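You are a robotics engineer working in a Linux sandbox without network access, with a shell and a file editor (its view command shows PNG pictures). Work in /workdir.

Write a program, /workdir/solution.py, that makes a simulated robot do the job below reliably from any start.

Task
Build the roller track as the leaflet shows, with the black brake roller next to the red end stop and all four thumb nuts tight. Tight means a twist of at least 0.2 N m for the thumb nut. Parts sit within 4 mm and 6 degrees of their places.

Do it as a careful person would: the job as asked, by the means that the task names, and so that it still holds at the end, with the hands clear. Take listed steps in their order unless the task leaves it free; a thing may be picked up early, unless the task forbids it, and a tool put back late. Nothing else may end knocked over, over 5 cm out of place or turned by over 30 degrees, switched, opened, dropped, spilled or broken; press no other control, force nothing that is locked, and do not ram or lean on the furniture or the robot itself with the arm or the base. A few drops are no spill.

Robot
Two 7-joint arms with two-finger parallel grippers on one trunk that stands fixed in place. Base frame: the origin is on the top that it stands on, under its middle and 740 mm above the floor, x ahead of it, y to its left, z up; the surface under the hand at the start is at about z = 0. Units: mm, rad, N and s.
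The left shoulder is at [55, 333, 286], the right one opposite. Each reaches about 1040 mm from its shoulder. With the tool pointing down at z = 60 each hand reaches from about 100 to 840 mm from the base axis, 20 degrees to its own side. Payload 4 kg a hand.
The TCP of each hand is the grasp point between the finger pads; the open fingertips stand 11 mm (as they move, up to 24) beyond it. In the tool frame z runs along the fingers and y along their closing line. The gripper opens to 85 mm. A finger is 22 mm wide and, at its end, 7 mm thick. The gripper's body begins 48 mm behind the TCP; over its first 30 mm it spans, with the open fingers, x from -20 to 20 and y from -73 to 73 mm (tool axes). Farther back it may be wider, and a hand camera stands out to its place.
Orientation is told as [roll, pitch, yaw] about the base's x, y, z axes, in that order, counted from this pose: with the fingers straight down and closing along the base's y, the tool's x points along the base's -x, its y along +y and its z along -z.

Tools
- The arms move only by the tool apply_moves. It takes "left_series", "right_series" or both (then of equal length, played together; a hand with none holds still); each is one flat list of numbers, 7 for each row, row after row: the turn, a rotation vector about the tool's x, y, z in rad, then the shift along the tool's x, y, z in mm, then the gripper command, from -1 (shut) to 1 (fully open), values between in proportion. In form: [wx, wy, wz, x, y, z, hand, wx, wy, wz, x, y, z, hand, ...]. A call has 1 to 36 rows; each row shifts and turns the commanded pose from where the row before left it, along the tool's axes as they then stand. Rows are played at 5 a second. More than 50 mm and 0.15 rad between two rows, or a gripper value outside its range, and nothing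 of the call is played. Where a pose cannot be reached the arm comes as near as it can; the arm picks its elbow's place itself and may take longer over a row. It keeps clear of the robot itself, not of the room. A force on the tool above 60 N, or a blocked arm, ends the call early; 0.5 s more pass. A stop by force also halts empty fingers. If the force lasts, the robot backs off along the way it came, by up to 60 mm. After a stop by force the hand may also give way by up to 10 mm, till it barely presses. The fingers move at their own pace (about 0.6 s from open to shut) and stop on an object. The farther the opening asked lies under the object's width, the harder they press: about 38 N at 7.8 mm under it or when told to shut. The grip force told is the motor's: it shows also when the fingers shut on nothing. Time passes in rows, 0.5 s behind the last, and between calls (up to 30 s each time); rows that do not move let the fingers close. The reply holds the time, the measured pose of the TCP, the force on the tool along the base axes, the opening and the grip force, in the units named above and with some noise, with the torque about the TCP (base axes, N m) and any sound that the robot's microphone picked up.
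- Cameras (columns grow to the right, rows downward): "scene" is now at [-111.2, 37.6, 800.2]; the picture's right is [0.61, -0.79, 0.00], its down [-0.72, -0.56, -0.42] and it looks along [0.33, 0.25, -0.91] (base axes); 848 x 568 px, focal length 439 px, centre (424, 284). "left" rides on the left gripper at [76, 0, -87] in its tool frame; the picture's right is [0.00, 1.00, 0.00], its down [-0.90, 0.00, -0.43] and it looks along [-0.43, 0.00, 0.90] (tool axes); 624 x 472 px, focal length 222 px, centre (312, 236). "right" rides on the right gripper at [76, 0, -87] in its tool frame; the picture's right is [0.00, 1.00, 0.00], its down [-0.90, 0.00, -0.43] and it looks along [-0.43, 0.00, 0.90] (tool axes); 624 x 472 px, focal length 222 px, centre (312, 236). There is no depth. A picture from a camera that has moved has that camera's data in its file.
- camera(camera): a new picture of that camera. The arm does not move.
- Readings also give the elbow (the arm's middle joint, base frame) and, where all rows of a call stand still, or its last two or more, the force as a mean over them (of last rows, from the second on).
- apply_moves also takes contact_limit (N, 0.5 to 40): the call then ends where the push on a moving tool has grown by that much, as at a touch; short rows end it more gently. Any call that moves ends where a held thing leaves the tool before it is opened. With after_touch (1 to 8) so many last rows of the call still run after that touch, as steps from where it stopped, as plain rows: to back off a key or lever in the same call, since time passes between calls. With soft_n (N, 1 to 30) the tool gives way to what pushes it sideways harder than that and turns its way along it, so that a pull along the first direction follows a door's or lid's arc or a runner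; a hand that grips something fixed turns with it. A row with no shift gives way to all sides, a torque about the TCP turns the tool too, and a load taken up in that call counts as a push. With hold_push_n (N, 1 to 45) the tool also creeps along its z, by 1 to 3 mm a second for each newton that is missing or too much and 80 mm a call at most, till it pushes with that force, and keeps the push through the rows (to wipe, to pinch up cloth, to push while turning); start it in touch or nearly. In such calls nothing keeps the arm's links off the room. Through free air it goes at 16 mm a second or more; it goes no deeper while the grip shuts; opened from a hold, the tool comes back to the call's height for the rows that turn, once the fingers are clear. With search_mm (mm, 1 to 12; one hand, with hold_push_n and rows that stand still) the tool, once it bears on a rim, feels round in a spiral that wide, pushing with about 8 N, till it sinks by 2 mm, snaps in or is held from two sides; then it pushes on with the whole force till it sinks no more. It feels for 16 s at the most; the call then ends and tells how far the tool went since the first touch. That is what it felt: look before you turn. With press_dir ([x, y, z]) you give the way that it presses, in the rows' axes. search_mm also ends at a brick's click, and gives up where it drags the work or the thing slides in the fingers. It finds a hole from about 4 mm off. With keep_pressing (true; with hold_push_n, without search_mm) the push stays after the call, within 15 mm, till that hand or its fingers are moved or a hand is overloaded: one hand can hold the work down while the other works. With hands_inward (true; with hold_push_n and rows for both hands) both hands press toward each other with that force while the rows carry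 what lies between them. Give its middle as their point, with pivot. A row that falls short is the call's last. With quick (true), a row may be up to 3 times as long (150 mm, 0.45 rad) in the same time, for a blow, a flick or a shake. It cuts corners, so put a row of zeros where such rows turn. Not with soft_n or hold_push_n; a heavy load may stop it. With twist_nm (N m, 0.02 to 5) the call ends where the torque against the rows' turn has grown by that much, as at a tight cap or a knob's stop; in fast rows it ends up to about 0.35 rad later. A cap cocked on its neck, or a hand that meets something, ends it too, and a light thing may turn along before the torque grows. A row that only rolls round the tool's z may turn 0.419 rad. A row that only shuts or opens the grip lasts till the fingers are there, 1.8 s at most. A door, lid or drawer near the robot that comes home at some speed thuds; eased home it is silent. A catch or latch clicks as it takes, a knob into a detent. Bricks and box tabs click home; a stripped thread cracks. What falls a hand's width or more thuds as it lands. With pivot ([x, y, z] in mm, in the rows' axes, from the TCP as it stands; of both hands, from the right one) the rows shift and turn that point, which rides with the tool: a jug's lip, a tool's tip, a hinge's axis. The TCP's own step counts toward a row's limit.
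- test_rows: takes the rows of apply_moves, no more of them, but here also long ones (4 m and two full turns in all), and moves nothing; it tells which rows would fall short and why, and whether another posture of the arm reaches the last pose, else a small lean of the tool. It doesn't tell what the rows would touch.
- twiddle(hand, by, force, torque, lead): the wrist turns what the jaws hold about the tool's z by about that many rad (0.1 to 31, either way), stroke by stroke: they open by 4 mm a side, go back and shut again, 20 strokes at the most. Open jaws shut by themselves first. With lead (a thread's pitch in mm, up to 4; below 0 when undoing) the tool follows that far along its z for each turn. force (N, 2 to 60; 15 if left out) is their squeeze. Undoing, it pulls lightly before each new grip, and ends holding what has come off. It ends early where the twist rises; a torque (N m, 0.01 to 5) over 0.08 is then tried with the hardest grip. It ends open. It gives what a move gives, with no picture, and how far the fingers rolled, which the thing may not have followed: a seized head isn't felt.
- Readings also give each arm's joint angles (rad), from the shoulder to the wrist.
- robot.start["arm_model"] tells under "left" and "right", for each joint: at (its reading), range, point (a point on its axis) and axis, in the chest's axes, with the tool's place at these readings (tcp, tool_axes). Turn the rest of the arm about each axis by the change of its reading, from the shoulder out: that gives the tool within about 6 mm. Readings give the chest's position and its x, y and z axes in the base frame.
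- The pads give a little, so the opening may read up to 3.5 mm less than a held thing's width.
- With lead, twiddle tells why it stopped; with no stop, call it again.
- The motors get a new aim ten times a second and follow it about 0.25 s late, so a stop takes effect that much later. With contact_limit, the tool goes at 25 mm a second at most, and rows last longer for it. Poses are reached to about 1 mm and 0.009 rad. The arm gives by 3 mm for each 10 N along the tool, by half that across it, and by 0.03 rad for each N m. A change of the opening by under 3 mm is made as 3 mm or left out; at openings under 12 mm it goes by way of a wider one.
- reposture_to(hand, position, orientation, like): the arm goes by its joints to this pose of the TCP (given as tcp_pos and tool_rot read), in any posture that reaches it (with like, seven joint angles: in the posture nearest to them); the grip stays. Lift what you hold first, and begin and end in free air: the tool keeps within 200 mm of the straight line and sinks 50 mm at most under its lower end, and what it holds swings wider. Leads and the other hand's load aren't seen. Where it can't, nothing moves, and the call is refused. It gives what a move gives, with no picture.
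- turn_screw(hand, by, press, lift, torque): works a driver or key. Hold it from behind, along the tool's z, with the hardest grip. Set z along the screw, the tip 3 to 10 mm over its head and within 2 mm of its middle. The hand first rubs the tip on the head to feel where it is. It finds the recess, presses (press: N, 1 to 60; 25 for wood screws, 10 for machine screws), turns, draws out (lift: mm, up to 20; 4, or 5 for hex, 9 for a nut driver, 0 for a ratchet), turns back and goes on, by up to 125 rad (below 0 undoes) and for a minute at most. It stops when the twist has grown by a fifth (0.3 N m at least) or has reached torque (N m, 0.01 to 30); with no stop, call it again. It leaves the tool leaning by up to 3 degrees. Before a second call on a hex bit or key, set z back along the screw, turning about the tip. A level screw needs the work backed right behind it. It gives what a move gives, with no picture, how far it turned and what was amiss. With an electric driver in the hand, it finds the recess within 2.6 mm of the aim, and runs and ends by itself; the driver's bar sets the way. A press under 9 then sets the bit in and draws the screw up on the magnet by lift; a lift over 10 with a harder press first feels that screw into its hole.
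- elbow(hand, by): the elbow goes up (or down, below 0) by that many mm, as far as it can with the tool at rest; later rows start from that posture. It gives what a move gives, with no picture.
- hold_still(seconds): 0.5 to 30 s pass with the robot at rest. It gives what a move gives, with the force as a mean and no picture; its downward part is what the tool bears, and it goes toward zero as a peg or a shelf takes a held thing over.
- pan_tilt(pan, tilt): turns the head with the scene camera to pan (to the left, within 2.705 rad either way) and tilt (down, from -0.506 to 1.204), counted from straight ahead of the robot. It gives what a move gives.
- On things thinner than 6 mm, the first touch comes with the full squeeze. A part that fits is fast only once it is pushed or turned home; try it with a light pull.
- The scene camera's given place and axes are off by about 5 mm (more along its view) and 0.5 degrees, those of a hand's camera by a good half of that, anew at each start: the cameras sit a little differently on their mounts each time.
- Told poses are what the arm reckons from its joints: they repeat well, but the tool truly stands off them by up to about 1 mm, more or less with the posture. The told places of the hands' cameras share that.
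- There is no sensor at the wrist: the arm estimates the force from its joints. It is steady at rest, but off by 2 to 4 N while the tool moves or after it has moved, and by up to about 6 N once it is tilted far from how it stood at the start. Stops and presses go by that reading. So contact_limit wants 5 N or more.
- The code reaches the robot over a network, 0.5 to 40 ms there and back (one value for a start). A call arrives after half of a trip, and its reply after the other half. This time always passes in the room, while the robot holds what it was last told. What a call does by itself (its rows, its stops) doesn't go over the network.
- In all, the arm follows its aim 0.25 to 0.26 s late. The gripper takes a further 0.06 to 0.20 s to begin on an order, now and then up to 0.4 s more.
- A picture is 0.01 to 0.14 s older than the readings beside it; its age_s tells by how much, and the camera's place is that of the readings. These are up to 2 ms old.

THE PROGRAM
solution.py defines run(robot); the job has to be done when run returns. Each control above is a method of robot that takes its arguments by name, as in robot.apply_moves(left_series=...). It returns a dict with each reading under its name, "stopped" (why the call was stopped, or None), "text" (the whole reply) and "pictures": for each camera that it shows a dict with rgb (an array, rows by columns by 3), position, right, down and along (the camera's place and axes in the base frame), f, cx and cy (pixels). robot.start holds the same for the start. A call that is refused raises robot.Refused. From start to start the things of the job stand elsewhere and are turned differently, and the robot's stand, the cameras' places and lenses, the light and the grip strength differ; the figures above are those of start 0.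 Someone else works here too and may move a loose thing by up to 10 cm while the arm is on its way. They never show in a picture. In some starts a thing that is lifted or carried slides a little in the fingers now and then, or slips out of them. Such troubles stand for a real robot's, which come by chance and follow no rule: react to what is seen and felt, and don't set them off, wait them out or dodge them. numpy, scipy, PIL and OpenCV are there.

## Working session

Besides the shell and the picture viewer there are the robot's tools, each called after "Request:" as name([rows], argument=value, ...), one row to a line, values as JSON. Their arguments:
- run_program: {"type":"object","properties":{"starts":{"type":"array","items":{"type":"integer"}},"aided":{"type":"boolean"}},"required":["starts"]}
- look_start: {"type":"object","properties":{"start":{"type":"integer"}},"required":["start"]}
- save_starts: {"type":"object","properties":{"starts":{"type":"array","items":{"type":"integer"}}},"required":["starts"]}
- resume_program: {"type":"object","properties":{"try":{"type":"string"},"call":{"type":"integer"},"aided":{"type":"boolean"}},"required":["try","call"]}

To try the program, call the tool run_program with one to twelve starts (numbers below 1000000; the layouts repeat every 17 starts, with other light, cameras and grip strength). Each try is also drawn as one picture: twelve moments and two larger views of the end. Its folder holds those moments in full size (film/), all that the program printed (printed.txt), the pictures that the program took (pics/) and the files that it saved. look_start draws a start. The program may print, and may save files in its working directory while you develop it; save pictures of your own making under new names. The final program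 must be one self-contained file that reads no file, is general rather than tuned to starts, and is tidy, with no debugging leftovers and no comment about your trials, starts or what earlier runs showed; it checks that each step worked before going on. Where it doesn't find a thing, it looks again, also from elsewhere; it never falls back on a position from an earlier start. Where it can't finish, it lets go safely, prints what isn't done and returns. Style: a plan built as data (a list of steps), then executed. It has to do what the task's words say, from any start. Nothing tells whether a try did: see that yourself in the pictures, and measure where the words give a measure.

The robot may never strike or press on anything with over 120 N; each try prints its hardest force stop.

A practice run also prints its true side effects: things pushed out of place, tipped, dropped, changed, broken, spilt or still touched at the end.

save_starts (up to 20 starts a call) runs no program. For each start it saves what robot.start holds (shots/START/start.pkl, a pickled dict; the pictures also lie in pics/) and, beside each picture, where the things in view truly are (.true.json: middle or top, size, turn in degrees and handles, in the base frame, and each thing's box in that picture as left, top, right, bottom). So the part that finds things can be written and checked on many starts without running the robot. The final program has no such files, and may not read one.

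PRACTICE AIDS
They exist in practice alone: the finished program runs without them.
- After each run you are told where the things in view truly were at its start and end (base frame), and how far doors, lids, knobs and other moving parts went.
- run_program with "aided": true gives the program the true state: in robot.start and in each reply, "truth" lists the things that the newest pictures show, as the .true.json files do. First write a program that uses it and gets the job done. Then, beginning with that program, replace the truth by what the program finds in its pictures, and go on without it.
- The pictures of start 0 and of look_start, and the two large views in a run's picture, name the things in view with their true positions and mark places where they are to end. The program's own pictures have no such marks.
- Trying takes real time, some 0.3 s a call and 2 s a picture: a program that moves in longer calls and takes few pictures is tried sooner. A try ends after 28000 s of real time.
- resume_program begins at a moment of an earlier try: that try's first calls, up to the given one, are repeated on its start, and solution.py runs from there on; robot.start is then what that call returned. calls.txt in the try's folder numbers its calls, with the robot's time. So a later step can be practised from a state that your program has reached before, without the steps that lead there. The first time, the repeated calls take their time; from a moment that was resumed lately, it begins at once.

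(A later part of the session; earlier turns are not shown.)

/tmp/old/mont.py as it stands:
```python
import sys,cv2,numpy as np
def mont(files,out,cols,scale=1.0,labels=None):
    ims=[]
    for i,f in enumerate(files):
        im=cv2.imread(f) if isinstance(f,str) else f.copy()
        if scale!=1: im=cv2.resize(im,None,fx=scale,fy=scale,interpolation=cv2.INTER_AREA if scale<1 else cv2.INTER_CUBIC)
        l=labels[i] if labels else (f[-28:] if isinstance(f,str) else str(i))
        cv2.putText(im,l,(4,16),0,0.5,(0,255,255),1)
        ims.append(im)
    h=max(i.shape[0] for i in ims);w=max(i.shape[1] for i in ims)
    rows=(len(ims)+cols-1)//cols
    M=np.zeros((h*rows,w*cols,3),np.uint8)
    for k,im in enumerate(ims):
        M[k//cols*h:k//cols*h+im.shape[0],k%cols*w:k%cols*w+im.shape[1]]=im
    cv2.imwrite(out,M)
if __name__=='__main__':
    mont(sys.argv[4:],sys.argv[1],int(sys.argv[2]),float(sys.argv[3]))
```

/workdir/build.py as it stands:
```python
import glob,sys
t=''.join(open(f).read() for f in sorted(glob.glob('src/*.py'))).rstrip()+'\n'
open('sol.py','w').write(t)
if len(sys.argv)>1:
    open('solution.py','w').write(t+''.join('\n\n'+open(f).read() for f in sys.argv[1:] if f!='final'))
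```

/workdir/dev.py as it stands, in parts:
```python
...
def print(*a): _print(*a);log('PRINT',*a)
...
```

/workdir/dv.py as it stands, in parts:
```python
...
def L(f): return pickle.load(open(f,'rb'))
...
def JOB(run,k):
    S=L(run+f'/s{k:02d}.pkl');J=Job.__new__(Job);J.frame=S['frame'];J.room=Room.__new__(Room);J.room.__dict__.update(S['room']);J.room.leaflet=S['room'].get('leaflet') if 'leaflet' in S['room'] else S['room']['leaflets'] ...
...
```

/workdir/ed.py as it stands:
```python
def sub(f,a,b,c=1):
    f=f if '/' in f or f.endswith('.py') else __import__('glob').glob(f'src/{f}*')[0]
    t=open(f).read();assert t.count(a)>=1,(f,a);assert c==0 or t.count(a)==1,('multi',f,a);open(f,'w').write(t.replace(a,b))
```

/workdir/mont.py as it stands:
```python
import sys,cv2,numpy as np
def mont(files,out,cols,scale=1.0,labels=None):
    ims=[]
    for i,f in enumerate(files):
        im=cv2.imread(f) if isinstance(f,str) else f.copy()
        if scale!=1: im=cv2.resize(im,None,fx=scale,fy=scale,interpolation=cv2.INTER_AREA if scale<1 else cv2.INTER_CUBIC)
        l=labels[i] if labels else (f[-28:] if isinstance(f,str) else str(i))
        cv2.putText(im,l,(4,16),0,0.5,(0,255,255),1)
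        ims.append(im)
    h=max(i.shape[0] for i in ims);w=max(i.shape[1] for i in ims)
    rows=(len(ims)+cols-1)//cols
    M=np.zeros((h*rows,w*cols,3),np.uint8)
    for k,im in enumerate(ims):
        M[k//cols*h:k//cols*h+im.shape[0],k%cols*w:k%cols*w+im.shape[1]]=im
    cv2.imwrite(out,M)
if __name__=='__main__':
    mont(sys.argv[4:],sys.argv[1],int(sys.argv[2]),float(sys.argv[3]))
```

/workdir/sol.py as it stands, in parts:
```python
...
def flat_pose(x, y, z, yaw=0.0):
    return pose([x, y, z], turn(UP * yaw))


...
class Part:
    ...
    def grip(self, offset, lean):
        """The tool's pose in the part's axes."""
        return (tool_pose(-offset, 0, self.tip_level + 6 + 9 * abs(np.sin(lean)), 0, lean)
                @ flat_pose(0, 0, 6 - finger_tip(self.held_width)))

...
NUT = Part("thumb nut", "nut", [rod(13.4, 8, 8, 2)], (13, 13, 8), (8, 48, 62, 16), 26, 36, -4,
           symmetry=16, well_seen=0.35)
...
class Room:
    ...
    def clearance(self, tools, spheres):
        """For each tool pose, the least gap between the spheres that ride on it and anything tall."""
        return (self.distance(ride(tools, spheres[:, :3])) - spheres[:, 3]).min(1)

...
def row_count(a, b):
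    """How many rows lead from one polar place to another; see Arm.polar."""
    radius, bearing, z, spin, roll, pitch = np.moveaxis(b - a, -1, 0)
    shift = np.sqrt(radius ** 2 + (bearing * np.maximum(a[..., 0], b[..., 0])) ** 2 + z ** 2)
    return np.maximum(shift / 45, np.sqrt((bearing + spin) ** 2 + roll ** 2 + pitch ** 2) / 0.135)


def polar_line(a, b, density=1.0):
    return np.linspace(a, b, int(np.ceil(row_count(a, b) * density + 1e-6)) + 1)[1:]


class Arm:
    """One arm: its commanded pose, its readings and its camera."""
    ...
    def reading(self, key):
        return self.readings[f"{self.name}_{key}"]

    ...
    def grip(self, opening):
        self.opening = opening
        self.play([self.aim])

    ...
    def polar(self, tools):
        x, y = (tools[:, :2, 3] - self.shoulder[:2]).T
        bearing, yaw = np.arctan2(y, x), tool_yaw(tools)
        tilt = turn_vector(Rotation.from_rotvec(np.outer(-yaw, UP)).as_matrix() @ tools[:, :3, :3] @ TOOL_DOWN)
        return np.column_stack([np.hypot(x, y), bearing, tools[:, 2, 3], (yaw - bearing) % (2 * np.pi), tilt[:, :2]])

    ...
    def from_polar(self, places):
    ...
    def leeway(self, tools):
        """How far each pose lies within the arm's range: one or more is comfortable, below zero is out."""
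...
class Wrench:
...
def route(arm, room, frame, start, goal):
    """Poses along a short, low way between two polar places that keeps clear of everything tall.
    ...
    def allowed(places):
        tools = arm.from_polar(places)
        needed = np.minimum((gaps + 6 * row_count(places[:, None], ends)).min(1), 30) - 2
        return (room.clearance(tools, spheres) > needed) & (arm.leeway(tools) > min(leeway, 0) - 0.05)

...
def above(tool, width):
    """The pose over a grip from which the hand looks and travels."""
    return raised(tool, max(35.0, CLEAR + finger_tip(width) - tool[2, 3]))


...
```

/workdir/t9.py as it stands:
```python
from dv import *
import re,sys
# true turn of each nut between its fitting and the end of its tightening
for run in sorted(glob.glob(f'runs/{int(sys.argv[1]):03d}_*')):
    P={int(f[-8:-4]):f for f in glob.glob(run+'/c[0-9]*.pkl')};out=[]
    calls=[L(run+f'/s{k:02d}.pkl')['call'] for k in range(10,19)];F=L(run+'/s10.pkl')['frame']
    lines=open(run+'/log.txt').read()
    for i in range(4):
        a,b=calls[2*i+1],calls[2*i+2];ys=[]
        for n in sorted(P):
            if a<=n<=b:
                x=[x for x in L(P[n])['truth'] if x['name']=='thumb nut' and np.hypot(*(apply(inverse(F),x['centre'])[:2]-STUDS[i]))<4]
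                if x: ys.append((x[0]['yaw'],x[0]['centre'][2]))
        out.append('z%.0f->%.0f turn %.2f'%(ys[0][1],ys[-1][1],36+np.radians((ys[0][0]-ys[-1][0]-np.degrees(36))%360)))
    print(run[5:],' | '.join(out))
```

Request:
run_program(starts=[92,93,94,95,96,97,98], aided=true)

```text
start 92: the program ran to its end; ended at 896 s after 514 calls; force stops 0; side effects: none; picture: runs/062_start92/film.png
truly, at the start (base frame, mm): track roller middle [284.0, 596.0, 22.0], turned 92.0 degrees; track roller middle [285.0, 553.0, 22.0], turned 92.0 degrees; track roller middle [288.0, 467.0, 22.0], turned 92.0 degrees; track roller middle [289.0, 424.0, 22.0], turned 92.0 degrees; brake roller middle [286.0, 515.0, 22.0], turned 92.0 degrees; end stop middle [558.0, -95.0, 26.0], turned -76.0 degrees; guide rail middle [281.0, -41.0, 16.0], turned 1.0 degrees; guide rail middle [247.0, -94.0, 16.0], turned -4.0 degrees; thumb nut middle [129.0, -149.0, 8.0], turned 2.0 degrees; thumb nut middle [132.0, -249.0, 8.0], turned 163.0 degrees; thumb nut middle [368.0, -198.0, 8.0], turned 29.0 degrees; thumb nut middle [295.0, -201.0, 8.0], turned 23.0 degrees; leaflet middle [564.0, 217.0, 133.0], turned -77.0 degrees; roller rest middle [286.0, 512.0, 6.0], turned -88.0 degrees; yellow route label middle [266.0, 856.0, 75.0], turned -90.0 degrees
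truly, at the end (base frame, mm): track roller middle [304.0, 146.0, 30.0], turned 90.0 degrees; track roller middle [305.0, 195.0, 30.0], turned 90.0 degrees; track roller middle [304.0, 246.0, 30.0], turned 90.0 degrees; track roller middle [306.0, 296.0, 30.0], turned 90.0 degrees; brake roller middle [305.0, 95.0, 30.0], turned 90.0 degrees; end stop middle [305.0, 55.0, 40.0], turned -90.0 degrees; guide rail middle [237.0, 169.0, 56.0], turned 90.0 degrees; guide rail middle [373.0, 169.0, 56.0], turned -90.0 degrees; thumb nut middle [237.0, 322.0, 56.0], turned -33.0 degrees; thumb nut middle [373.0, 322.0, 56.0], turned -12.0 degrees; thumb nut middle [373.0, 18.0, 56.0], turned 4.0 degrees; thumb nut middle [237.0, 18.0, 56.0], turned -36.0 degrees; yellow route label middle [266.0, 856.0, 75.0], turned -90.0 degrees; spare printer base middle [301.0, -720.0, 28.0], turned -90.0 degrees; purple route label middle [266.0, 917.0, 75.0], turned -90.0 degrees; narrow label roll middle [405.0, -505.0, 37.0], turned 0.0 degrees
The track is built.

start 93: the program ran to its end; ended at 975 s after 556 calls; force stops 0; side effects: none; picture: runs/062_start93/film.png
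truly, at the start (base frame, mm): track roller middle [187.0, 692.0, 22.0], turned 114.0 degrees; track roller middle [205.0, 653.0, 22.0], turned 114.0 degrees; track roller middle [240.0, 574.0, 22.0], turned 114.0 degrees; track roller middle [258.0, 535.0, 22.0], turned 114.0 degrees; brake roller middle [220.0, 618.0, 22.0], turned 114.0 degrees; end stop middle [437.0, -86.0, 26.0], turned 124.0 degrees; guide rail middle [241.0, 51.0, 16.0], turned 2.0 degrees; guide rail middle [335.0, 4.0, 16.0], turned 1.0 degrees; thumb nut middle [185.0, -51.0, 8.0], turned 153.0 degrees; thumb nut middle [108.0, -159.0, 8.0], turned 177.0 degrees; thumb nut middle [291.0, -52.0, 8.0], turned -5.0 degrees; thumb nut middle [283.0, -147.0, 8.0], turned 90.0 degrees; roller rest middle [221.0, 616.0, 6.0], turned -66.0 degrees; yellow route label middle [266.0, 956.0, 75.0], turned -90.0 degrees; leaflet middle [573.0, 303.0, 133.0], turned -93.0 degrees; roll guide middle [285.0, -225.0, 27.0], turned -90.0 degrees
truly, at the end (base frame, mm): track roller middle [305.0, 245.0, 30.0], turned 90.0 degrees; track roller middle [304.0, 295.0, 30.0], turned 90.0 degrees; track roller middle [306.0, 395.0, 30.0], turned 90.0 degrees; track roller middle [305.0, 346.0, 30.0], turned 90.0 degrees; brake roller middle [305.0, 195.0, 30.0], turned 90.0 degrees; end stop middle [305.0, 155.0, 40.0], turned 90.0 degrees; guide rail middle [237.0, 270.0, 56.0], turned -90.0 degrees; guide rail middle [374.0, 269.0, 56.0], turned 90.0 degrees; thumb nut middle [237.0, 118.0, 56.0], turned 74.0 degrees; thumb nut middle [373.0, 118.0, 56.0], turned 147.0 degrees; thumb nut middle [237.0, 422.0, 56.0], turned 8.0 degrees; thumb nut middle [373.0, 422.0, 56.0], turned 80.0 degrees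; spare printer base middle [301.0, -620.0, 28.0], turned -90.0 degrees; bearing clip middle [215.0, -765.0, 9.0], turned -90.0 degrees; spare printer cover middle [375.0, -845.0, 32.0], turned -90.0 degrees; bearing clip middle [215.0, -820.0, 9.0], turned -90.0 degrees
fit guide rail 1: stopped in row 4 (left hand): the held thing left the tool; the commanded pose is now the measured one
fit thumb nut 4: stopped in row 13 (left hand): the held thing left the tool; the commanded pose is now the measured one
The track is built.

start 94: the program ran to its end; ended at 895 s after 526 calls; force stops 0; side effects: none; picture: runs/062_start94/film.png
truly, at the start (base frame, mm): track roller middle [176.0, 461.0, 22.0], turned 108.0 degrees; track roller middle [190.0, 420.0, 22.0], turned 108.0 degrees; track roller middle [216.0, 338.0, 22.0], turned 108.0 degrees; track roller middle [230.0, 297.0, 22.0], turned 108.0 degrees; brake roller middle [201.0, 384.0, 22.0], turned 108.0 degrees; end stop middle [415.0, -238.0, 26.0], turned -95.0 degrees; guide rail middle [101.0, -152.0, 16.0], turned 178.0 degrees; guide rail middle [340.0, -197.0, 16.0], turned 0.0 degrees; thumb nut middle [147.0, -256.0, 8.0], turned 91.0 degrees; thumb nut middle [288.0, -331.0, 8.0], turned 54.0 degrees; thumb nut middle [282.0, -253.0, 8.0], turned 60.0 degrees; thumb nut middle [500.0, -306.0, 8.0], turned -158.0 degrees; leaflet middle [548.0, 77.0, 133.0], turned -77.0 degrees; roller rest middle [202.0, 382.0, 6.0], turned -72.0 degrees
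truly, at the end (base frame, mm): track roller middle [306.0, 96.0, 30.0], turned 90.0 degrees; track roller middle [306.0, 45.0, 30.0], turned 90.0 degrees; track roller middle [305.0, 146.0, 30.0], turned 90.0 degrees; track roller middle [305.0, 195.0, 30.0], turned 90.0 degrees; brake roller middle [306.0, -5.0, 30.0], turned 90.0 degrees; end stop middle [305.0, -45.0, 40.0], turned -90.0 degrees; guide rail middle [238.0, 70.0, 56.0], turned 90.0 degrees; guide rail middle [373.0, 70.0, 56.0], turned -90.0 degrees; thumb nut middle [373.0, -82.0, 56.0], turned 96.0 degrees; thumb nut middle [373.0, 222.0, 56.0], turned 153.0 degrees; thumb nut middle [237.0, 222.0, 56.0], turned 11.0 degrees; thumb nut middle [237.0, -82.0, 56.0], turned -173.0 degrees; yellow route label middle [266.0, 756.0, 75.0], turned -90.0 degrees; narrow label roll middle [405.0, -605.0, 37.0], turned 0.0 degrees; print head middle [305.0, -605.0, 19.0], turned -90.0 degrees; platen roller middle [229.0, -603.0, 17.0], turned 0.0 degrees
The track is built.

start 95: the program ran to its end; ended at 953 s after 548 calls; force stops 0; side effects: none; picture: runs/062_start95/film.png
truly, at the start (base frame, mm): track roller middle [342.0, 493.0, 22.0], turned 65.0 degrees; track roller middle [324.0, 454.0, 22.0], turned 65.0 degrees; track roller middle [287.0, 376.0, 22.0], turned 65.0 degrees; track roller middle [269.0, 337.0, 22.0], turned 65.0 degrees; brake roller middle [308.0, 420.0, 22.0], turned 65.0 degrees; end stop middle [396.0, -285.0, 26.0], turned -56.0 degrees; guide rail middle [340.0, -145.0, 16.0], turned 0.0 degrees; guide rail middle [340.0, -197.0, 16.0], turned 0.0 degrees; thumb nut middle [124.0, -137.0, 8.0], turned 79.0 degrees; thumb nut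 middle [162.0, -331.0, 8.0], turned 64.0 degrees; thumb nut middle [255.0, -263.0, 8.0], turned 118.0 degrees; thumb nut middle [472.0, -405.0, 8.0], turned -88.0 degrees; leaflet middle [560.0, 98.0, 133.0], turned -91.0 degrees; roller rest middle [306.0, 418.0, 6.0], turned -115.0 degrees; yellow route label middle [266.0, 756.0, 75.0], turned -90.0 degrees
truly, at the end (base frame, mm): track roller middle [305.0, 95.0, 30.0], turned 90.0 degrees; track roller middle [305.0, 45.0, 30.0], turned 90.0 degrees; track roller middle [305.0, 146.0, 30.0], turned 90.0 degrees; track roller middle [306.0, 196.0, 30.0], turned 90.0 degrees; brake roller middle [305.0, -4.0, 30.0], turned 90.0 degrees; end stop middle [306.0, -44.0, 40.0], turned -90.0 degrees; guide rail middle [236.0, 71.0, 56.0], turned -90.0 degrees; guide rail middle [373.0, 70.0, 56.0], turned 90.0 degrees; thumb nut middle [373.0, 222.0, 56.0], turned -37.0 degrees; thumb nut middle [237.0, -82.0, 56.0], turned -32.0 degrees; thumb nut middle [237.0, 222.0, 56.0], turned -25.0 degrees; thumb nut middle [373.0, -82.0, 56.0], turned 176.0 degrees; narrow label roll middle [405.0, -605.0, 37.0], turned 0.0 degrees; print head middle [305.0, -605.0, 19.0], turned -90.0 degrees; platen roller middle [229.0, -602.0, 17.0], turned 0.0 degrees; parts board middle [330.0, -605.0, 6.0], turned -90.0 degrees
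fit thumb nut 2: the fingers did not get the thumb nut
The track is built.

start 96: the program ran to its end; ended at 881 s after 522 calls; force stops 0; side effects: none; picture: runs/062_start96/film.png
truly, at the start (base frame, mm): track roller middle [382.0, 505.0, 22.0], turned 80.0 degrees; track roller middle [375.0, 463.0, 22.0], turned 80.0 degrees; track roller middle [360.0, 378.0, 22.0], turned 80.0 degrees; track roller middle [353.0, 336.0, 22.0], turned 80.0 degrees; brake roller middle [368.0, 426.0, 22.0], turned 80.0 degrees; end stop middle [393.0, -277.0, 26.0], turned -87.0 degrees; guide rail middle [345.0, -145.0, 16.0], turned -5.0 degrees; guide rail middle [379.0, -211.0, 16.0], turned 2.0 degrees; thumb nut middle [63.0, -101.0, 8.0], turned -158.0 degrees; thumb nut middle [71.0, -208.0, 8.0], turned -167.0 degrees; thumb nut middle [157.0, -234.0, 8.0], turned 103.0 degrees; thumb nut middle [185.0, -290.0, 8.0], turned -103.0 degrees; leaflet middle [592.0, 201.0, 133.0], turned -88.0 degrees; roller rest middle [368.0, 423.0, 6.0], turned -100.0 degrees
truly, at the end (base frame, mm): track roller middle [305.0, 45.0, 30.0], turned 90.0 degrees; track roller middle [306.0, 95.0, 30.0], turned 90.0 degrees; track roller middle [305.0, 145.0, 30.0], turned 90.0 degrees; track roller middle [305.0, 196.0, 30.0], turned 90.0 degrees; brake roller middle [305.0, -5.0, 30.0], turned 90.0 degrees; end stop middle [305.0, -45.0, 40.0], turned -90.0 degrees; guide rail middle [238.0, 70.0, 56.0], turned -90.0 degrees; guide rail middle [373.0, 71.0, 56.0], turned 90.0 degrees; thumb nut middle [237.0, 222.0, 56.0], turned 163.0 degrees; thumb nut middle [373.0, 222.0, 56.0], turned 54.0 degrees; thumb nut middle [237.0, -82.0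, 56.0], turned 89.0 degrees; thumb nut middle [373.0, -82.0, 56.0], turned -85.0 degrees; yellow route label middle [266.0, 756.0, 75.0], turned -90.0 degrees; purple route label middle [266.0, 817.0, 75.0], turned -90.0 degrees; narrow label roll middle [405.0, -605.0, 37.0], turned 0.0 degrees; print head middle [305.0, -605.0, 19.0], turned -90.0 degrees
The track is built.

start 97: the program ran to its end; ended at 954 s after 562 calls; force stops 0; side effects: none; picture: runs/062_start97/film.png
truly, at the start (base frame, mm): track roller middle [263.0, 946.0, 22.0], turned 110.0 degrees; track roller middle [277.0, 906.0, 22.0], turned 110.0 degrees; track roller middle [307.0, 825.0, 22.0], turned 110.0 degrees; track roller middle [322.0, 785.0, 22.0], turned 110.0 degrees; brake roller middle [290.0, 871.0, 22.0], turned 110.0 degrees; end stop middle [407.0, 172.0, 26.0], turned 156.0 degrees; guide rail middle [438.0, 514.0, 16.0], turned -96.0 degrees; guide rail middle [383.0, 312.0, 16.0], turned 0.0 degrees; thumb nut middle [40.0, 183.0, 8.0], turned 7.0 degrees; thumb nut middle [191.0, 99.0, 8.0], turned -12.0 degrees; thumb nut middle [200.0, 194.0, 8.0], turned 81.0 degrees; thumb nut middle [247.0, 257.0, 8.0], turned 62.0 degrees; network card middle [380.0, 0.0, 26.0], turned -90.0 degrees; roll guide middle [285.0, 25.0, 27.0], turned -90.0 degrees; roll guide middle [285.0, -25.0, 27.0], turned -90.0 degrees; narrow label roll middle [405.0, -155.0, 37.0], turned 0.0 degrees
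truly, at the end (base frame, mm): track roller middle [305.0, 545.0, 30.0], turned 90.0 degrees; track roller middle [305.0, 496.0, 30.0], turned 90.0 degrees; track roller middle [305.0, 596.0, 30.0], turned 90.0 degrees; track roller middle [305.0, 646.0, 30.0], turned 90.0 degrees; brake roller middle [305.0, 445.0, 30.0], turned 90.0 degrees; end stop middle [304.0, 405.0, 40.0], turned 90.0 degrees; guide rail middle [373.0, 519.0, 56.0], turned -90.0 degrees; guide rail middle [237.0, 520.0, 56.0], turned 90.0 degrees; thumb nut middle [40.0, 183.0, 8.0], turned 7.0 degrees; thumb nut middle [237.0, 368.0, 56.0], turned -47.0 degrees; thumb nut middle [373.0, 672.0, 56.0], turned -21.0 degrees; battery pack middle [225.0, -630.0, 28.0], turned -90.0 degrees; spare printer cover middle [375.0, -595.0, 32.0], turned -90.0 degrees; bearing clip middle [215.0, -570.0, 9.0], turned -90.0 degrees; bearing clip middle [215.0, -515.0, 9.0], turned -90.0 degrees; spare printer base middle [301.0, -370.0, 28.0], turned -90.0 degrees
fit thumb nut 4: no clear way for the arm
fit thumb nut 4: no clear way for the arm
fit thumb nut 4: no clear way for the arm
fit thumb nut 4: no clear way for the arm
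fit thumb nut 4: no clear way for the arm
fit thumb nut 4: no clear way for the arm
Not done: fit thumb nut 4; tighten thumb nut 4; check the track

start 98: the program ran to its end; ended at 855 s after 532 calls; force stops 0; side effects: none; picture: runs/062_start98/film.png
truly, at the start (base frame, mm): track roller middle [296.0, 423.0, 22.0], turned 99.0 degrees; track roller middle [303.0, 380.0, 22.0], turned 99.0 degrees; track roller middle [317.0, 295.0, 22.0], turned 99.0 degrees; track roller middle [324.0, 253.0, 22.0], turned 99.0 degrees; brake roller middle [309.0, 343.0, 22.0], turned 99.0 degrees; end stop middle [410.0, -323.0, 26.0], turned -91.0 degrees; guide rail middle [217.0, -187.0, 16.0], turned -4.0 degrees; guide rail middle [351.0, -252.0, 16.0], turned -2.0 degrees; thumb nut middle [12.0, -216.0, 8.0], turned -61.0 degrees; thumb nut middle [145.0, -283.0, 8.0], turned 163.0 degrees; thumb nut middle [161.0, -351.0, 8.0], turned 99.0 degrees; thumb nut middle [265.0, -345.0, 8.0], turned 106.0 degrees; roller rest middle [310.0, 340.0, 6.0], turned -81.0 degrees; leaflet middle [559.0, 61.0, 133.0], turned -89.0 degrees
truly, at the end (base frame, mm): track roller middle [254.0, -5.0, 30.0], turned 90.0 degrees; track roller middle [255.0, 45.0, 30.0], turned 90.0 degrees; track roller middle [255.0, 95.0, 30.0], turned 90.0 degrees; track roller middle [255.0, 145.0, 30.0], turned 90.0 degrees; brake roller middle [254.0, -55.0, 30.0], turned 90.0 degrees; end stop middle [256.0, -95.0, 40.0], turned -90.0 degrees; guide rail middle [187.0, 21.0, 56.0], turned 90.0 degrees; guide rail middle [323.0, 19.0, 56.0], turned -90.0 degrees; thumb nut middle [323.0, -132.0, 56.0], turned -22.0 degrees; thumb nut middle [187.0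, -132.0, 56.0], turned 105.0 degrees; thumb nut middle [323.0, 172.0, 56.0], turned -50.0 degrees; thumb nut middle [187.0, 172.0, 56.0], turned 34.0 degrees; narrow label roll middle [355.0, -655.0, 37.0], turned 0.0 degrees; print head middle [255.0, -655.0, 19.0], turned -90.0 degrees; label dispenser middle [251.0, 828.0, 38.0], turned -90.0 degrees; parts board middle [280.0, -655.0, 6.0], turned -90.0 degrees
fit thumb nut 4: the fingers did not get the thumb nut
The track is built.
```

```bash
cd /workdir; for s in 92 93 94 95 96 97 98; do tail -1 runs/062_start$s/log.txt; done; sed -n '/^== 16/,$p' runs/062_start97/log.txt | grep -v "find.*  \.$\|pic " | cut -c1-210 | head -50; grep "calibrate\|survey" runs/062_start97/log.txt | cut -c1-250
```

```text
END 514 895.8 MB 297
END 556 974.7 MB 330
END 526 894.8 MB 301
END 548 952.6 MB 376
END 522 881.0 MB 290
END 562 954.1 MB 399
END 532 854.6 MB 325
== 16 fit thumb nut 4 call 396 t=734.2 cpu=19
   find thumb nut 0.37 [ 42.5 191.6   8.   -0.    0. ] err [2.5 8.6 0. ] .
   [398 apply l 19 t=738.9]  [-80.4 736.7 328.4] w 35.9 0.1 F [ 0.4 -0.6  0.6] Tz -0.11 q [-2.   0.3 -0.1  1.2] 
   test right hand would fall short: row 6, 7, 8, 9, 10, 11, 12, 13, 14, 15, 16 (row 6: joint 1 at its end (1 is at the shoulder); short by 26.0 mm and 0.07 rad; another posture of the arm reaches the last pose
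   test right hand would fall short: row 8, 9, 10, 11, 12, 13, 14, 15, 16 (row 8: joint 1 at its end (1 is at the shoulder); short by 94.0 mm and 0.157 rad; another posture of the arm reaches the last pose)
   test right hand would fall short: row 7, 8, 9, 10, 11, 12, 13, 14, 15, 16 (row 7: joint 1, 7 at its end (1 is at the shoulder); short by 51.0 mm and 0.052 rad; another posture of the arm reaches the last pos
   test right hand would fall short: row 7, 8, 9, 10, 11, 12, 13, 14, 15, 16 (row 7: joint 1 at its end (1 is at the shoulder); short by 120.0 mm and 0.314 rad; another posture of the arm reaches the last pose)
   choose  left 2.47 [ 42.5 191.6   8.  112.5   0. ] lean -0.4 off -7 relay False sweep False
   [404 apply l 36 t=746.7]  [ 45.3 184.9 110.5] w 35.9 0.1 F [ 0.5 -0.8  1.8] Tz -0.12 q [ 0.7  0.5 -1.  -0.8] 
   [405 apply l 1 t=747.4]  [ 44.9 184.7 110.3] w 35.9 0.2 F [ 0.3 -1.   1.9] Tz -0.12 q [ 0.7  0.5 -1.  -0.8] 
   find thumb nut 0.78 [ 39.8 182.8   8.   -0.    0. ] err [-0.2 -0.2  0. ] .
   [407 apply l 36 t=756.0]  [-78.5 737.1 328.4] w 35.9 0.0 F [0.3 0.  1. ] Tz -0.11 q [-1.9  0.3  0.1  0.5] 
   [408 apply l 1 t=757.5]  [-80.6 736.7 328.2] w 35.9 0.0 F [ 0.5 -0.2  0.7] Tz -0.13 q [-1.9  0.3  0.1  0.5] 
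   test right hand would fall short: row 6, 7, 8, 9, 10, 11, 12, 13, 14, 15, 16 (row 6: joint 1 at its end (1 is at the shoulder); short by 24.0 mm and 0.07 rad; another posture of the arm reaches the last pose
   test right hand would fall short: row 7, 8, 9, 10, 11, 12, 13, 14, 15 (row 7: joint 1, 7 at its end (1 is at the shoulder); short by 58.0 mm and 0.105 rad; another posture of the arm reaches the last pose)
   test right hand would fall short: row 7, 8, 9, 10, 11, 12, 13, 14, 15, 16 (row 7: joint 1 at its end (1 is at the shoulder); short by 106.0 mm and 0.297 rad; another posture of the arm reaches the last pose)
   test right hand would fall short: row 7, 8, 9, 10, 11, 12, 13, 14, 15, 16 (row 7: joint 1 at its end (1 is at the shoulder); short by 23.0 mm and 0.035 rad; another posture of the arm reaches the last pose)
   choose  left 1.17 [ 39.8 182.8   8.   45.   -0. ] lean -0.4 off -7 relay False sweep False
PRINT fit thumb nut 4: no clear way for the arm
   [414 apply l 1 t=759.2]  [-80.7 736.6 328.6] w 43.1 0.0 F [ 0.7 -0.1  0.7] Tz -0.17 q [-1.9  0.3  0.1  0.5] 
   [415 apply l 2 t=760.1]  [-80.1 736.3 363.7] w 43.1 0.1 F [-0.4 -0.8  0.3] Tz -0.18 q [-1.9  0.3  0.1  0.5] 
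   find thumb nut 0.35 [ 42.5 191.6   8.   -0.    0. ] err [2.5 8.6 0. ] .
   [418 apply l 2 t=765.0]  [-80.9 736.7 328.8] w 43.1 0.1 F [ 0.9 -1.   0. ] Tz -0.05 q [-1.9  0.3  0.   0.5] 
   test right hand would fall short: row 6, 7, 8, 9, 10, 11, 12, 13, 14, 15, 16 (row 6: joint 1 at its end (1 is at the shoulder); short by 26.0 mm and 0.07 rad; another posture of the arm reaches the last pose
   test right hand would fall short: row 8, 9, 10, 11, 12, 13, 14, 15, 16 (row 8: joint 1 at its end (1 is at the shoulder); short by 94.0 mm and 0.157 rad; another posture of the arm reaches the last pose)
   test right hand would fall short: row 7, 8, 9, 10, 11, 12, 13, 14, 15, 16 (row 7: joint 1, 7 at its end (1 is at the shoulder); short by 51.0 mm and 0.052 rad; another posture of the arm reaches the last pos
   test right hand would fall short: row 7, 8, 9, 10, 11, 12, 13, 14, 15, 16 (row 7: joint 1 at its end (1 is at the shoulder); short by 120.0 mm and 0.314 rad; another posture of the arm reaches the last pose)
   choose  left 3.05 [ 42.5 191.6   8.  112.5   0. ] lean -0.4 off -7 relay False sweep False
   [424 apply l 36 t=772.7]  [ 44.4 184.9 109.6] w 35.9 0.0 F [-0.1  0.3  0.8] Tz -0.1 q [ 0.7  0.5 -1.  -0.8] 
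   [425 apply l 1 t=773.5]  [ 44.6 184.4 109.7] w 35.9 0.0 F [0.  0.6 0.6] Tz -0.1 q [ 0.7  0.5 -1.  -0.8] 
   [427 apply l 4 t=774.8]  [146.7 227.3 124.6] w 35.9 0.0 F [ 0.3 -0.5  0.4] Tz -0.04 q [ 0.2  0.5 -1.  -0.4] 
   [429 apply l 4 t=776.1]  [ 44.5 184.7 109.8] w 35.9 0.0 F [ 0.1 -0.2  0.4] Tz -0.19 q [ 0.7  0.5 -1.  -0.8] 
   find thumb nut 0.88 [ 39.7 182.9   7.7  -0.2   0. ] err [-0.3 -0.1 -0.3] .
   [430 apply l 36 t=784.5]  [-80.9 736.5 328.4] w 35.9 0.1 F [ 0.4 -0.4 -0.5] Tz -0.07 q [-1.9  0.3  0.   0.5] 
   [431 apply l 1 t=785.2]  [-80.4 736.1 328.4] w 35.9 0.1 F [ 0.3 -0.3 -0.3] Tz -0.08 q [-1.9  0.3  0.   0.5] 
   test right hand would fall short: row 6, 7, 8, 9, 10, 11, 12, 13, 14, 15, 16 (row 6: joint 1 at its end (1 is at the shoulder); short by 24.0 mm and 0.07 rad; another posture of the arm reaches the last pose
   test right hand would fall short: row 7, 8, 9, 10, 11, 12, 13, 14, 15 (row 7: joint 1, 7 at its end (1 is at the shoulder); short by 58.0 mm and 0.105 rad; another posture of the arm reaches the last pose)
   test right hand would fall short: row 7, 8, 9, 10, 11, 12, 13, 14, 15, 16 (row 7: joint 1 at its end (1 is at the shoulder); short by 106.0 mm and 0.297 rad; another posture of the arm reaches the last pose)
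   test right hand would fall short: row 7, 8, 9, 10, 11, 12, 13, 14, 15, 16 (row 7: joint 1 at its end (1 is at the shoulder); short by 23.0 mm and 0.035 rad; another posture of the arm reaches the last pose)
   choose  left 0.91 [  39.7  182.9    7.7 -135.2   -0. ] lean 0.4 off 7 relay False sweep False
   [437 apply l 33 t=792.8]  [ 34.8 177.7 108.5] w 35.9 0.1 F [-0.3 -0.9  0.3] Tz -0.22 q [-0.4 -1.5 -1.  -1. ] 
   find thumb nut 0.57 [ 39.7 183.    8.    0.   -0. ] err [-0.3 -0.   0. ] .
   [439 apply l 32 t=800.4]  [-81.6 736.  327.4] w 35.9 0.1 F [ 0.5 -0.5  0. ] Tz -0.12 q [-2.2  0.3 -0.4 -1.6] 
   test right hand would fall short: row 6, 7, 8, 9, 10, 11, 12, 13, 14, 15, 16 (row 6: joint 1 at its end (1 is at the shoulder); short by 25.0 mm and 0.07 rad; another posture of the arm reaches the last pose
   test right hand would fall short: row 7, 8, 9, 10, 11, 12, 13, 14, 15 (row 7: joint 1, 7 at its end (1 is at the shoulder); short by 58.0 mm and 0.105 rad; another posture of the arm reaches the last pose)
   test right hand would fall short: row 7, 8, 9, 10, 11, 12, 13, 14, 15, 16 (row 7: joint 1 at its end (1 is at the shoulder); short by 106.0 mm and 0.314 rad; another posture of the arm reaches the last pose)
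   test right hand would fall short: row 7, 8, 9, 10, 11, 12, 13, 14, 15, 16 (row 7: joint 1, 7 at its end (1 is at the shoulder); short by 23.0 mm and 0.035 rad; another posture of the arm reaches the last pos
   choose  left 1.60 [  39.7  183.     8.  -135.     0. ] lean 0.4 off 7 relay False sweep False
PRINT fit thumb nut 4: no clear way for the arm
   [445 apply l 1 t=801.9]  [-81.1 735.9 327.6] w 43.1 0.1 F [ 0.4 -0.4 -0.2] Tz -0.11 q [-2.2  0.3 -0.4 -1.6] 
   survey [308. 524.   0. -90.   0.] wall [732. 524.   0.   0.   0.] leaflet [500. 600.   0.   0.   0.]
   calibrate [305.7 520.7   0.  -90.    0. ] [-1.8 -1.9 -1.6  4.8  0.2 -1. ] [-0.3 -0.4  0.1  0.7 -1.9 -1.3] leaflet [495. 590.   0.   2.   0.]
```

```bash
cd /workdir && grep -n "apply r\|repos" runs/062_start97/log.txt | cut -c1-170 | tail -12; echo; sed -n '/^== 16/,/^== 17/p' runs/052_start63/log.txt | grep -v "find.*  \.$\|pic " | cut -c1-200 | head -12;  grep "apply r\|repos" runs/052_start63/log.txt | cut -c1-170 | head -8; python3 - <<'EOF'
from dv import *
st=L('shots/12/start.pkl');print(st['arm_model']['right']['range'], st['right_joint angles'],st['right_tcp_pos'])
c=L(sorted(glob.glob('runs/062_start97/c0[0-9]*.pkl'))[-3]);print(c['st']['right_joint angles'],c['st']['right_tcp_pos'],c['st']['right_tool_rot'],c['st']['right_elbow'])
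EOF
```

```text
5:   [2 apply r 11 t=5.7]  [377.9 385.4 149.4] w 85.1 0.0 F [ 0.2 -0.5 -1. ] Tz -0.15 q [ 1.2  1.1 -0.1  2.4] 
7:   [4 apply r 16 t=9.4]  [238.1 385.2 149.5] w 85.1 0.1 F [ 0.8 -0.6 -0.9] Tz 0.01 q [1.3 1.1 0.  0.9] 
9:   [6 apply r 11 t=12.2]  [307.7 385.8 149.4] w 85.1 0.0 F [ 0.1 -0.1  0.5] Tz -0.07 q [ 1.4  1.1  0.4 -0.4] 
11:   [8 apply r 17 t=16.1]  [238.  385.4 149. ] w 85.1 0.1 F [ 0.6  0.5 -1.2] Tz -0.05 q [ 1.4  1.   0.6 -2.1] 
13:   [10 apply r 34 t=23.6]  [ 291.3 -692.3  329.7] w 85.1 0.1 F [-0.2 -0.5  0. ] Tz -0.02 q [ 1.3 -0.5  1.9 -2.3] 
676:   [464 repos l 0 t=832.1] {'hand': 'left', 'position': [-62.750035408131275, 689.4940333212176, 400.0], 'orientation': [0.0, 0.0, -1.2415926535897928], 'like': [-1.9
754:   [521 repos l 0 t=907.5] {'hand': 'left', 'position': [-62.750035408131275, 689.4940333212176, 400.0], 'orientation': [0.0, 0.0, -1.2415926535897928], 'like': [-1.9

== 16 fit thumb nut 4 call 409 t=742.8 cpu=17
   [411 apply l 16 t=746.8]  [375.5 139.  216.4] w 85.2 0.0 F [1.1 1.2 0. ] Tz 0.09 q [ 1.   0.3  0.6 -2.2] 
   find thumb nut 0.74 [ 38.5 183.9   8.   -0.   -0. ] err [-1.5  0.9  0. ] .
   [413 apply l 25 t=752.6]  [-78.8 737.2 331. ] w 85.2 0.1 F [ 1.9 -0.1  0.7] Tz 0.11 q [-1.2  0.4  1.1 -1. ] 
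   test right hand would fall short: row 13, 14, 15, 16 (row 13: the arm would meet the robot's body; short by 55.0 mm and 0.122 rad; another posture of the arm reaches the last pose)
   choose  right 0.37 [ 38.5 183.9   8.  135.   -0. ] lean -0.4 off -7 relay False sweep False
   [416 apply r 29 t=759.8]  [ 41.7 177.3 103.3] w 36.3 0.0 F [ 0.2 -0.8 -1. ] Tz -0.03 q [ 1.1  0.6 -0.4 -2.1] 
   find thumb nut 0.80 [ 40.2 182.7   8.    0.1   0. ] err [ 0.2 -0.3 -0. ] .
   test right hand would fall short: row 7, 8, 9, 10 (row 7: the arm would meet the other arm; short by 42.0 mm and 0.087 rad; another posture of the arm reaches the last pose)
   choose  right -0.88 [ 40.2 182.7   8.  135.1  -0. ] lean -0.4 off -7 relay False sweep False
   [420 apply r 2 t=760.8]  [ 44.4 176.3  48.4] w 36.3 0.1 F [2.3 0.3 0.1] Tz 0.04 q [ 1.1  0.8 -0.4 -2.1] 
   [421 apply r 4 t=762.1] {'contact_limit': 12} [ 43.4 175.9  30.4] w 36.3 0.1 F [ 1.7 -0.6  0.6] Tz 0.15 q [ 1.1  0.8 -0.4 -2.1] 
   [2 apply r 11 t=5.4]  [370.4 377.5 150.4] w 85.2 0.0 F [-0.3 -2.  -1.5] Tz 0.16 q [ 1.2  1.1 -0.1  2.4] 
   [4 apply r 16 t=9.2]  [230.6 377.3 150. ] w 85.2 0.0 F [ 0.8 -0.6 -2.9] Tz 0.12 q [1.3 1.  0.1 0.9] 
   [6 apply r 11 t=11.9]  [300.  376.6 150.8] w 85.2 0.1 F [ 0.2 -0.3 -1.8] Tz 0.07 q [ 1.4  1.1  0.4 -0.4] 
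   [8 apply r 18 t=16.0]  [229.8 376.8 150.5] w 85.2 0.1 F [ 0.6 -1.5 -0.9] Tz 0.15 q [ 1.5  1.   0.7 -2.1] 
   [10 apply r 31 t=22.8]  [ 291.2 -691.9  330.4] w 85.2 0.2 F [ 1.6 -0.6 -1.4] Tz 0.04 q [-0.2  0.5  1.3 -1.4] 
   [416 apply r 29 t=759.8]  [ 41.7 177.3 103.3] w 36.3 0.0 F [ 0.2 -0.8 -1. ] Tz -0.03 q [ 1.1  0.6 -0.4 -2.1] 
   [420 apply r 2 t=760.8]  [ 44.4 176.3  48.4] w 36.3 0.1 F [2.3 0.3 0.1] Tz 0.04 q [ 1.1  0.8 -0.4 -2.1] 
   [421 apply r 4 t=762.1] {'contact_limit': 12} [ 43.4 175.9  30.4] w 36.3 0.1 F [ 1.7 -0.6  0.6] Tz 0.15 q [ 1.1  0.8 -0.4 -2.1] 
[[-3.05433, 3.05433], [-2.19911, 2.19911], [-3.05433, 3.05433], [0.03491, 2.53073], [-3.05433, 3.05433], [-2.04204, 2.04204], [-3.05433, 3.05433]] [0.829, 0.403, -0.009, 1.386, 0.003, 1.353, 2.306] [375.5, 20.6, 295.7]
[1.337, -0.492, 1.927, 1.468, 0.457, 1.497, -2.34] [291.5, -692.2, 329.7] [0.002, -0.002, 0.203] [29.0, -521.0, 660.0]
```

```bash
cd /workdir && for f in runs/0{52,53,60,62}_*/log.txt; do python3 - "$f" <<'EOF'
import re,sys
n=0;k=[];rep=0
for l in open(sys.argv[1]):
    m=re.match(r'\s+\[(\d+) apply (.) \d+ t=[\d.]+\].*?\[\s*(\S+)\s+(\S+)\s+(\S+?)\s*\] w .* q \[\s*(\S+)\s+(\S+)\s+(\S+)\s+(\S+?)\s*\]',l)
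    rep+=' repos ' in l
    if m and 320<float(m[5])<340 or m and 510<float(m[5])<530:
        n+=1
        if float(m[7])<0.15: k.append((m[1],m[2],m[6],m[7],m[8]))
print(sys.argv[1][5:-8],n,rep,k[:3],end=' | ')
EOF
done; echo; cat > _t.py <<'EOF'
from dv import *
import types
run='runs/062_start97';J=JOB(run,16);st=L('shots/12/start.pkl')
r=types.SimpleNamespace(start=st);arm=Arm(r,'left',dict(st));arm.opening=36
for yaw,lean in ((45,-.4),(-135,.4),(112.5,-.4)):
  over=above(flat_pose(39.8,182.8,8,np.radians(yaw))@NUT.grip(0,lean),36);goal=arm.polar(over[None])[0]
  for spin in (2.6,4.7,1.9):
    start=np.array([430,1.9,330,spin,0,0]);t=time.time()
    try: o=len(route(arm,J.room,J.frame,start,goal))
    except Trouble as e: o=e
    print(yaw,lean,goal,'leeway',arm.leeway(over[None]),'gap',J.room.clearance(over[None],arm.spheres),o,round(time.time()-t,1))
  pl=polar_line(start,goal);T=arm.from_polar(pl);print(arm.leeway(T)[-14:],J.room.clearance(T,arm.spheres)[-14:].round())
EOF
python3 _t.py
```

```text
052_start63 5 0 [] | 052_start64 5 0 [] | 052_start65 4 0 [('1', 'l', '0.5', '0.1', '0.1')] | 052_start66 4 0 [('1', 'l', '0.6', '0.1', '0.1')] | 052_start67 5 0 [] | 052_start68 5 0 [] | 052_start69 6 0 [] | 052_start70 5 1 [] | 053_start71 5 0 [] | 053_start72 5 0 [] | 053_start73 5 0 [] | 053_start75 3 0 [] | 053_start76 3 0 [] | 053_start77 6 0 [('1', 'l', '1.3', '-0.6', '1.7')] | 053_start78 6 0 [] | 053_start79 5 0 [] | 060_start82 4 0 [] | 060_start83 4 0 [('1', 'l', '0.6', '0.1', '0.1')] | 060_start84 5 0 [] | 060_start86 6 0 [] | 060_start87 7 1 [] | 060_start89 5 0 [] | 060_start90 5 0 [] | 060_start91 6 1 [('478', 'r', '1.3', '-0.5', '1.9')] | 062_start92 3 0 [] | 062_start93 3 0 [] | 062_start94 7 0 [('1', 'l', '1.3', '-0.6', '1.7')] | 062_start95 6 0 [] |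 062_start96 5 0 [] | 062_start97 32 2 [('10', 'r', '1.3', '-0.5', '1.9')] | 062_start98 5 0 [] | 
45 -0.4 [154.05  -1.74 109.17   2.52  -0.    -0.4 ] leeway [0.45] gap [8.71] no clear way for the arm 0.6
45 -0.4 [154.05  -1.74 109.17   2.52  -0.    -0.4 ] leeway [0.45] gap [8.71] 53 0.1
45 -0.4 [154.05  -1.74 109.17   2.52  -0.    -0.4 ] leeway [0.45] gap [8.71] no clear way for the arm 0.6
[0.94 0.96 0.99 1.03 1.07 1.11 1.16 1.11 0.99 0.88 0.77 0.67 0.56 0.45] [161. 155. 149. 137. 106.  76.  47.  19.  -7. -28. -37. -31. -14.   9.]
-135 0.4 [154.05  -1.74 109.17   5.66   0.     0.4 ] leeway [0.25] gap [9.38] 33 0.4
-135 0.4 [154.05  -1.74 109.17   5.66   0.     0.4 ] leeway [0.25] gap [9.38] no clear way for the arm 0.6
-135 0.4 [154.05  -1.74 109.17   5.66   0.     0.4 ] leeway [0.25] gap [9.38] 34 0.4
[0.1  0.18 0.29 0.4  0.53 0.65 0.65 0.63 0.61 0.59 0.57 0.5  0.37 0.25] [129. 121. 115.  97.  70.  45.  22.   2. -14. -22. -23. -16.  -5.   9.]
112.5 -0.4 [154.5   -1.69 109.17   3.65   0.    -0.4 ] leeway [0.53] gap [1.12] 36 0.0
112.5 -0.4 [154.5   -1.69 109.17   3.65   0.    -0.4 ] leeway [0.53] gap [1.12] 36 0.0
112.5 -0.4 [154.5   -1.69 109.17   3.65   0.    -0.4 ] leeway [0.53] gap [1.12] 36 0.0
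[1.15 1.17 1.19 1.22 1.25 1.29 1.32 1.34 1.21 1.08 0.94 0.81 0.67 0.53] [180. 174. 167. 161. 151. 127. 104.  84.  66.  53.  45.  26.  12.   1.]
```

```bash
cd /workdir && python3 mock.py > /tmp/mock_old.txt 2>&1; python3 - <<'EOF'
from ed import sub
sub('50','''        return np.abs(self.reading("joint angles"))[[0, 2, 4]].max() > 2.3
''','''        """Whether a joint is near its end, or the shoulder has flipped over."""
        joints = self.reading("joint angles")
        return np.abs(joints)[[0, 2, 4]].max() > 2.3 or joints[1] < -0.1
''')
sub('50','''        vias = start + random.random((count, 6)) * (goal - start)
        vias += random.normal(size=(count, 6)) * [80, 0.25, 0, 0.6, 0, 0]
''','''        shares = random.random((count, 6))
        shares[::4] = shares[::4, :1].round()    # some stay by an end, to lead out of a tight spot
        vias = start + shares * (goal - start) + random.normal(size=(count, 6)) * [80, 0.25, 0, 0.6, 0, 0]
''')
EOF
python3 build.py; python3 _t.py | grep leeway; python3 mock.py > /tmp/mock_new.txt 2>&1; paste -d'\n' /tmp/mock_old.txt /tmp/mock_new.txt | cut -c1-150 | sed 's/ler.*nut/nut/'; python3 t9.py 62 2>&1 | head -5
```

```text
45 -0.4 [154.05  -1.74 109.17   2.52  -0.    -0.4 ] leeway [0.45] gap [8.71] no clear way for the arm 2.7
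45 -0.4 [154.05  -1.74 109.17   2.52  -0.    -0.4 ] leeway [0.45] gap [8.71] 53 0.1
45 -0.4 [154.05  -1.74 109.17   2.52  -0.    -0.4 ] leeway [0.45] gap [8.71] no clear way for the arm 2.5
-135 0.4 [154.05  -1.74 109.17   5.66   0.     0.4 ] leeway [0.25] gap [9.38] 29 0.2
-135 0.4 [154.05  -1.74 109.17   5.66   0.     0.4 ] leeway [0.25] gap [9.38] 30 0.3
-135 0.4 [154.05  -1.74 109.17   5.66   0.     0.4 ] leeway [0.25] gap [9.38] 30 0.4
112.5 -0.4 [154.5   -1.69 109.17   3.65   0.    -0.4 ] leeway [0.53] gap [1.12] 36 0.0
112.5 -0.4 [154.5   -1.69 109.17   3.65   0.    -0.4 ] leeway [0.53] gap [1.12] 36 0.0
112.5 -0.4 [154.5   -1.69 109.17   3.65   0.    -0.4 ] leeway [0.53] gap [1.12] 36 0.0
0 [] nut[69 12  8] | rows 735 gap 26 top 116 high 337 2s
0 [] nut[69 12  8] | rows 734 gap 26 top 116 high 337 2s
1 [] nut[55 15 10] | rows 718 gap 26 top 116 high 368 3s
1 [] nut[67 12  7] | rows 731 gap 26 top 116 high 368 3s
2 [] nut[68 17 13] | rows 724 gap 7 top 115 high 367 2s
2 [] nut[68 17 12] | rows 722 gap 7 top 115 high 367 2s
3 [] nut[74 12  8] | rows 751 gap 24 top 116 high 352 2s
3 [] nut[77 14  8] | rows 755 gap 24 top 116 high 360 2s
4 [] nut[61 17 12] | rows 693 gap 28 top 116 high 330 3s
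4 [] nut[65 17 12] | rows 696 gap 28 top 116 high 330 3s
5 [] nut[58 19 13] | rows 705 gap 16 top 116 high 330 3s
5 [] nut[62 17 12] | rows 707 gap 16 top 116 high 330 4s
6 [] nut[65 16 12] | rows 724 gap 33 top 116 high 330 2s
6 [] nut[79 12  8] | rows 738 gap 29 top 116 high 330 2s
7 [] nut[59 14  9] | rows 724 gap 28 top 116 high 339 2s
7 [] nut[59 14  9] | rows 725 gap 28 top 116 high 339 2s
8 [] nut[62 18 13] | rows 640 gap 16 top 115 high 367 2s
8 [] nut[75 17 13] | rows 651 gap 16 top 115 high 367 2s
9 [] nut[63 15  9] | rows 778 gap 17 top 116 high 330 2s
9 [] nut[64 15  9] | rows 778 gap 17 top 116 high 330 2s
10 [] nut[55 13  8] | rows 681 gap 23 top 116 high 330 2s
10 [] nut[55 13  8] | rows 681 gap 23 top 116 high 330 2s
11 [] nut[68 12  8] | rows 706 gap 27 top 116 high 330 2s
11 [] nut[65 12  8] | rows 703 gap 27 top 116 high 330 2s
12 [] nut[70 16 12] | rows 730 gap 29 top 116 high 346 2s
12 [] nut[68 16 12] | rows 728 gap 29 top 116 high 346 2s
13 [] nut[69 18 11] | rows 784 gap 27 top 116 high 330 2s
13 [] nut[67 19  9] | rows 785 gap 27 top 116 high 330 2s
14 [] nut[61 13  9] | rows 634 gap 21 top 115 high 520 2s
14 [] nut[63 13  8] | rows 634 gap 21 top 115 high 520 2s
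15 [] nut[63 17 10] | rows 679 gap 18 top 114 high 520 2s
15 [] nut[62 17 10] | rows 679 gap 18 top 114 high 520 2s
16 [] nut[68 13  8] | rows 773 gap 22 top 116 high 355 2s
16 [] nut[68 13  8] | rows 772 gap 22 top 116 high 355 2s
062_start92 z62->56 turn 38.33 | z62->56 turn 38.33 | z62->56 turn 38.33 | z62->56 turn 38.38
062_start93 z62->56 turn 38.64 | z62->56 turn 38.66 | z62->56 turn 38.68 | z62->56 turn 38.68
062_start94 z62->56 turn 38.29 | z62->56 turn 38.38 | z62->56 turn 38.36 | z62->56 turn 38.40
062_start95 z62->56 turn 38.57 | z62->56 turn 38.55 | z62->56 turn 38.57 | z62->56 turn 38.59
062_start96 z62->56 turn 38.38 | z62->56 turn 38.36 | z62->56 turn 38.43 | z62->56 turn 38.40
```

```bash
cd /workdir && python3 - <<'EOF'
from ed import sub
sub('50','''    def allowed(places):
        tools = arm.from_polar(places)
        needed = np.minimum((gaps + 6 * row_count(places[:, None], ends)).min(1), 30) - 2
''','''    def allowed(places, margin):
        tools = arm.from_polar(places)
        needed = np.minimum((gaps + 6 * row_count(places[:, None], ends)).min(1), margin) - 2
''')
sub('50','''    for count in (400, 800) if with_nut else (0, 80, 400):
''','''    for count, margin in ((400, 30), (800, 30), (400, 12)) if with_nut else ((0, 30), (80, 30), (400, 30), (400, 12)):
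''')
sub('50','vias[allowed(vias)]','vias[allowed(vias, margin)]')
sub('50','allowed(polar_line(nodes[i], nodes[j], 2)).all()','allowed(polar_line(nodes[i], nodes[j], 2), margin).all()')
EOF
python3 build.py; awk 'length>120' sol.py; python3 _t.py | grep leeway; python3 res.py 62 97 16; grep -h "^== 16" runs/062_start97/log.txt
```

```text
45 -0.4 [154.05  -1.74 109.17   2.52  -0.    -0.4 ] leeway [0.45] gap [8.71] 41 3.4
45 -0.4 [154.05  -1.74 109.17   2.52  -0.    -0.4 ] leeway [0.45] gap [8.71] 53 0.1
45 -0.4 [154.05  -1.74 109.17   2.52  -0.    -0.4 ] leeway [0.45] gap [8.71] 36 3.0
-135 0.4 [154.05  -1.74 109.17   5.66   0.     0.4 ] leeway [0.25] gap [9.38] 29 0.2
-135 0.4 [154.05  -1.74 109.17   5.66   0.     0.4 ] leeway [0.25] gap [9.38] 30 0.3
-135 0.4 [154.05  -1.74 109.17   5.66   0.     0.4 ] leeway [0.25] gap [9.38] 30 0.4
112.5 -0.4 [154.5   -1.69 109.17   3.65   0.    -0.4 ] leeway [0.53] gap [1.12] 36 0.0
112.5 -0.4 [154.5   -1.69 109.17   3.65   0.    -0.4 ] leeway [0.53] gap [1.12] 36 0.0
112.5 -0.4 [154.5   -1.69 109.17   3.65   0.    -0.4 ] leeway [0.53] gap [1.12] 36 0.0
resume at call 396
== 16 fit thumb nut 4 call 396 t=734.2 cpu=19
```

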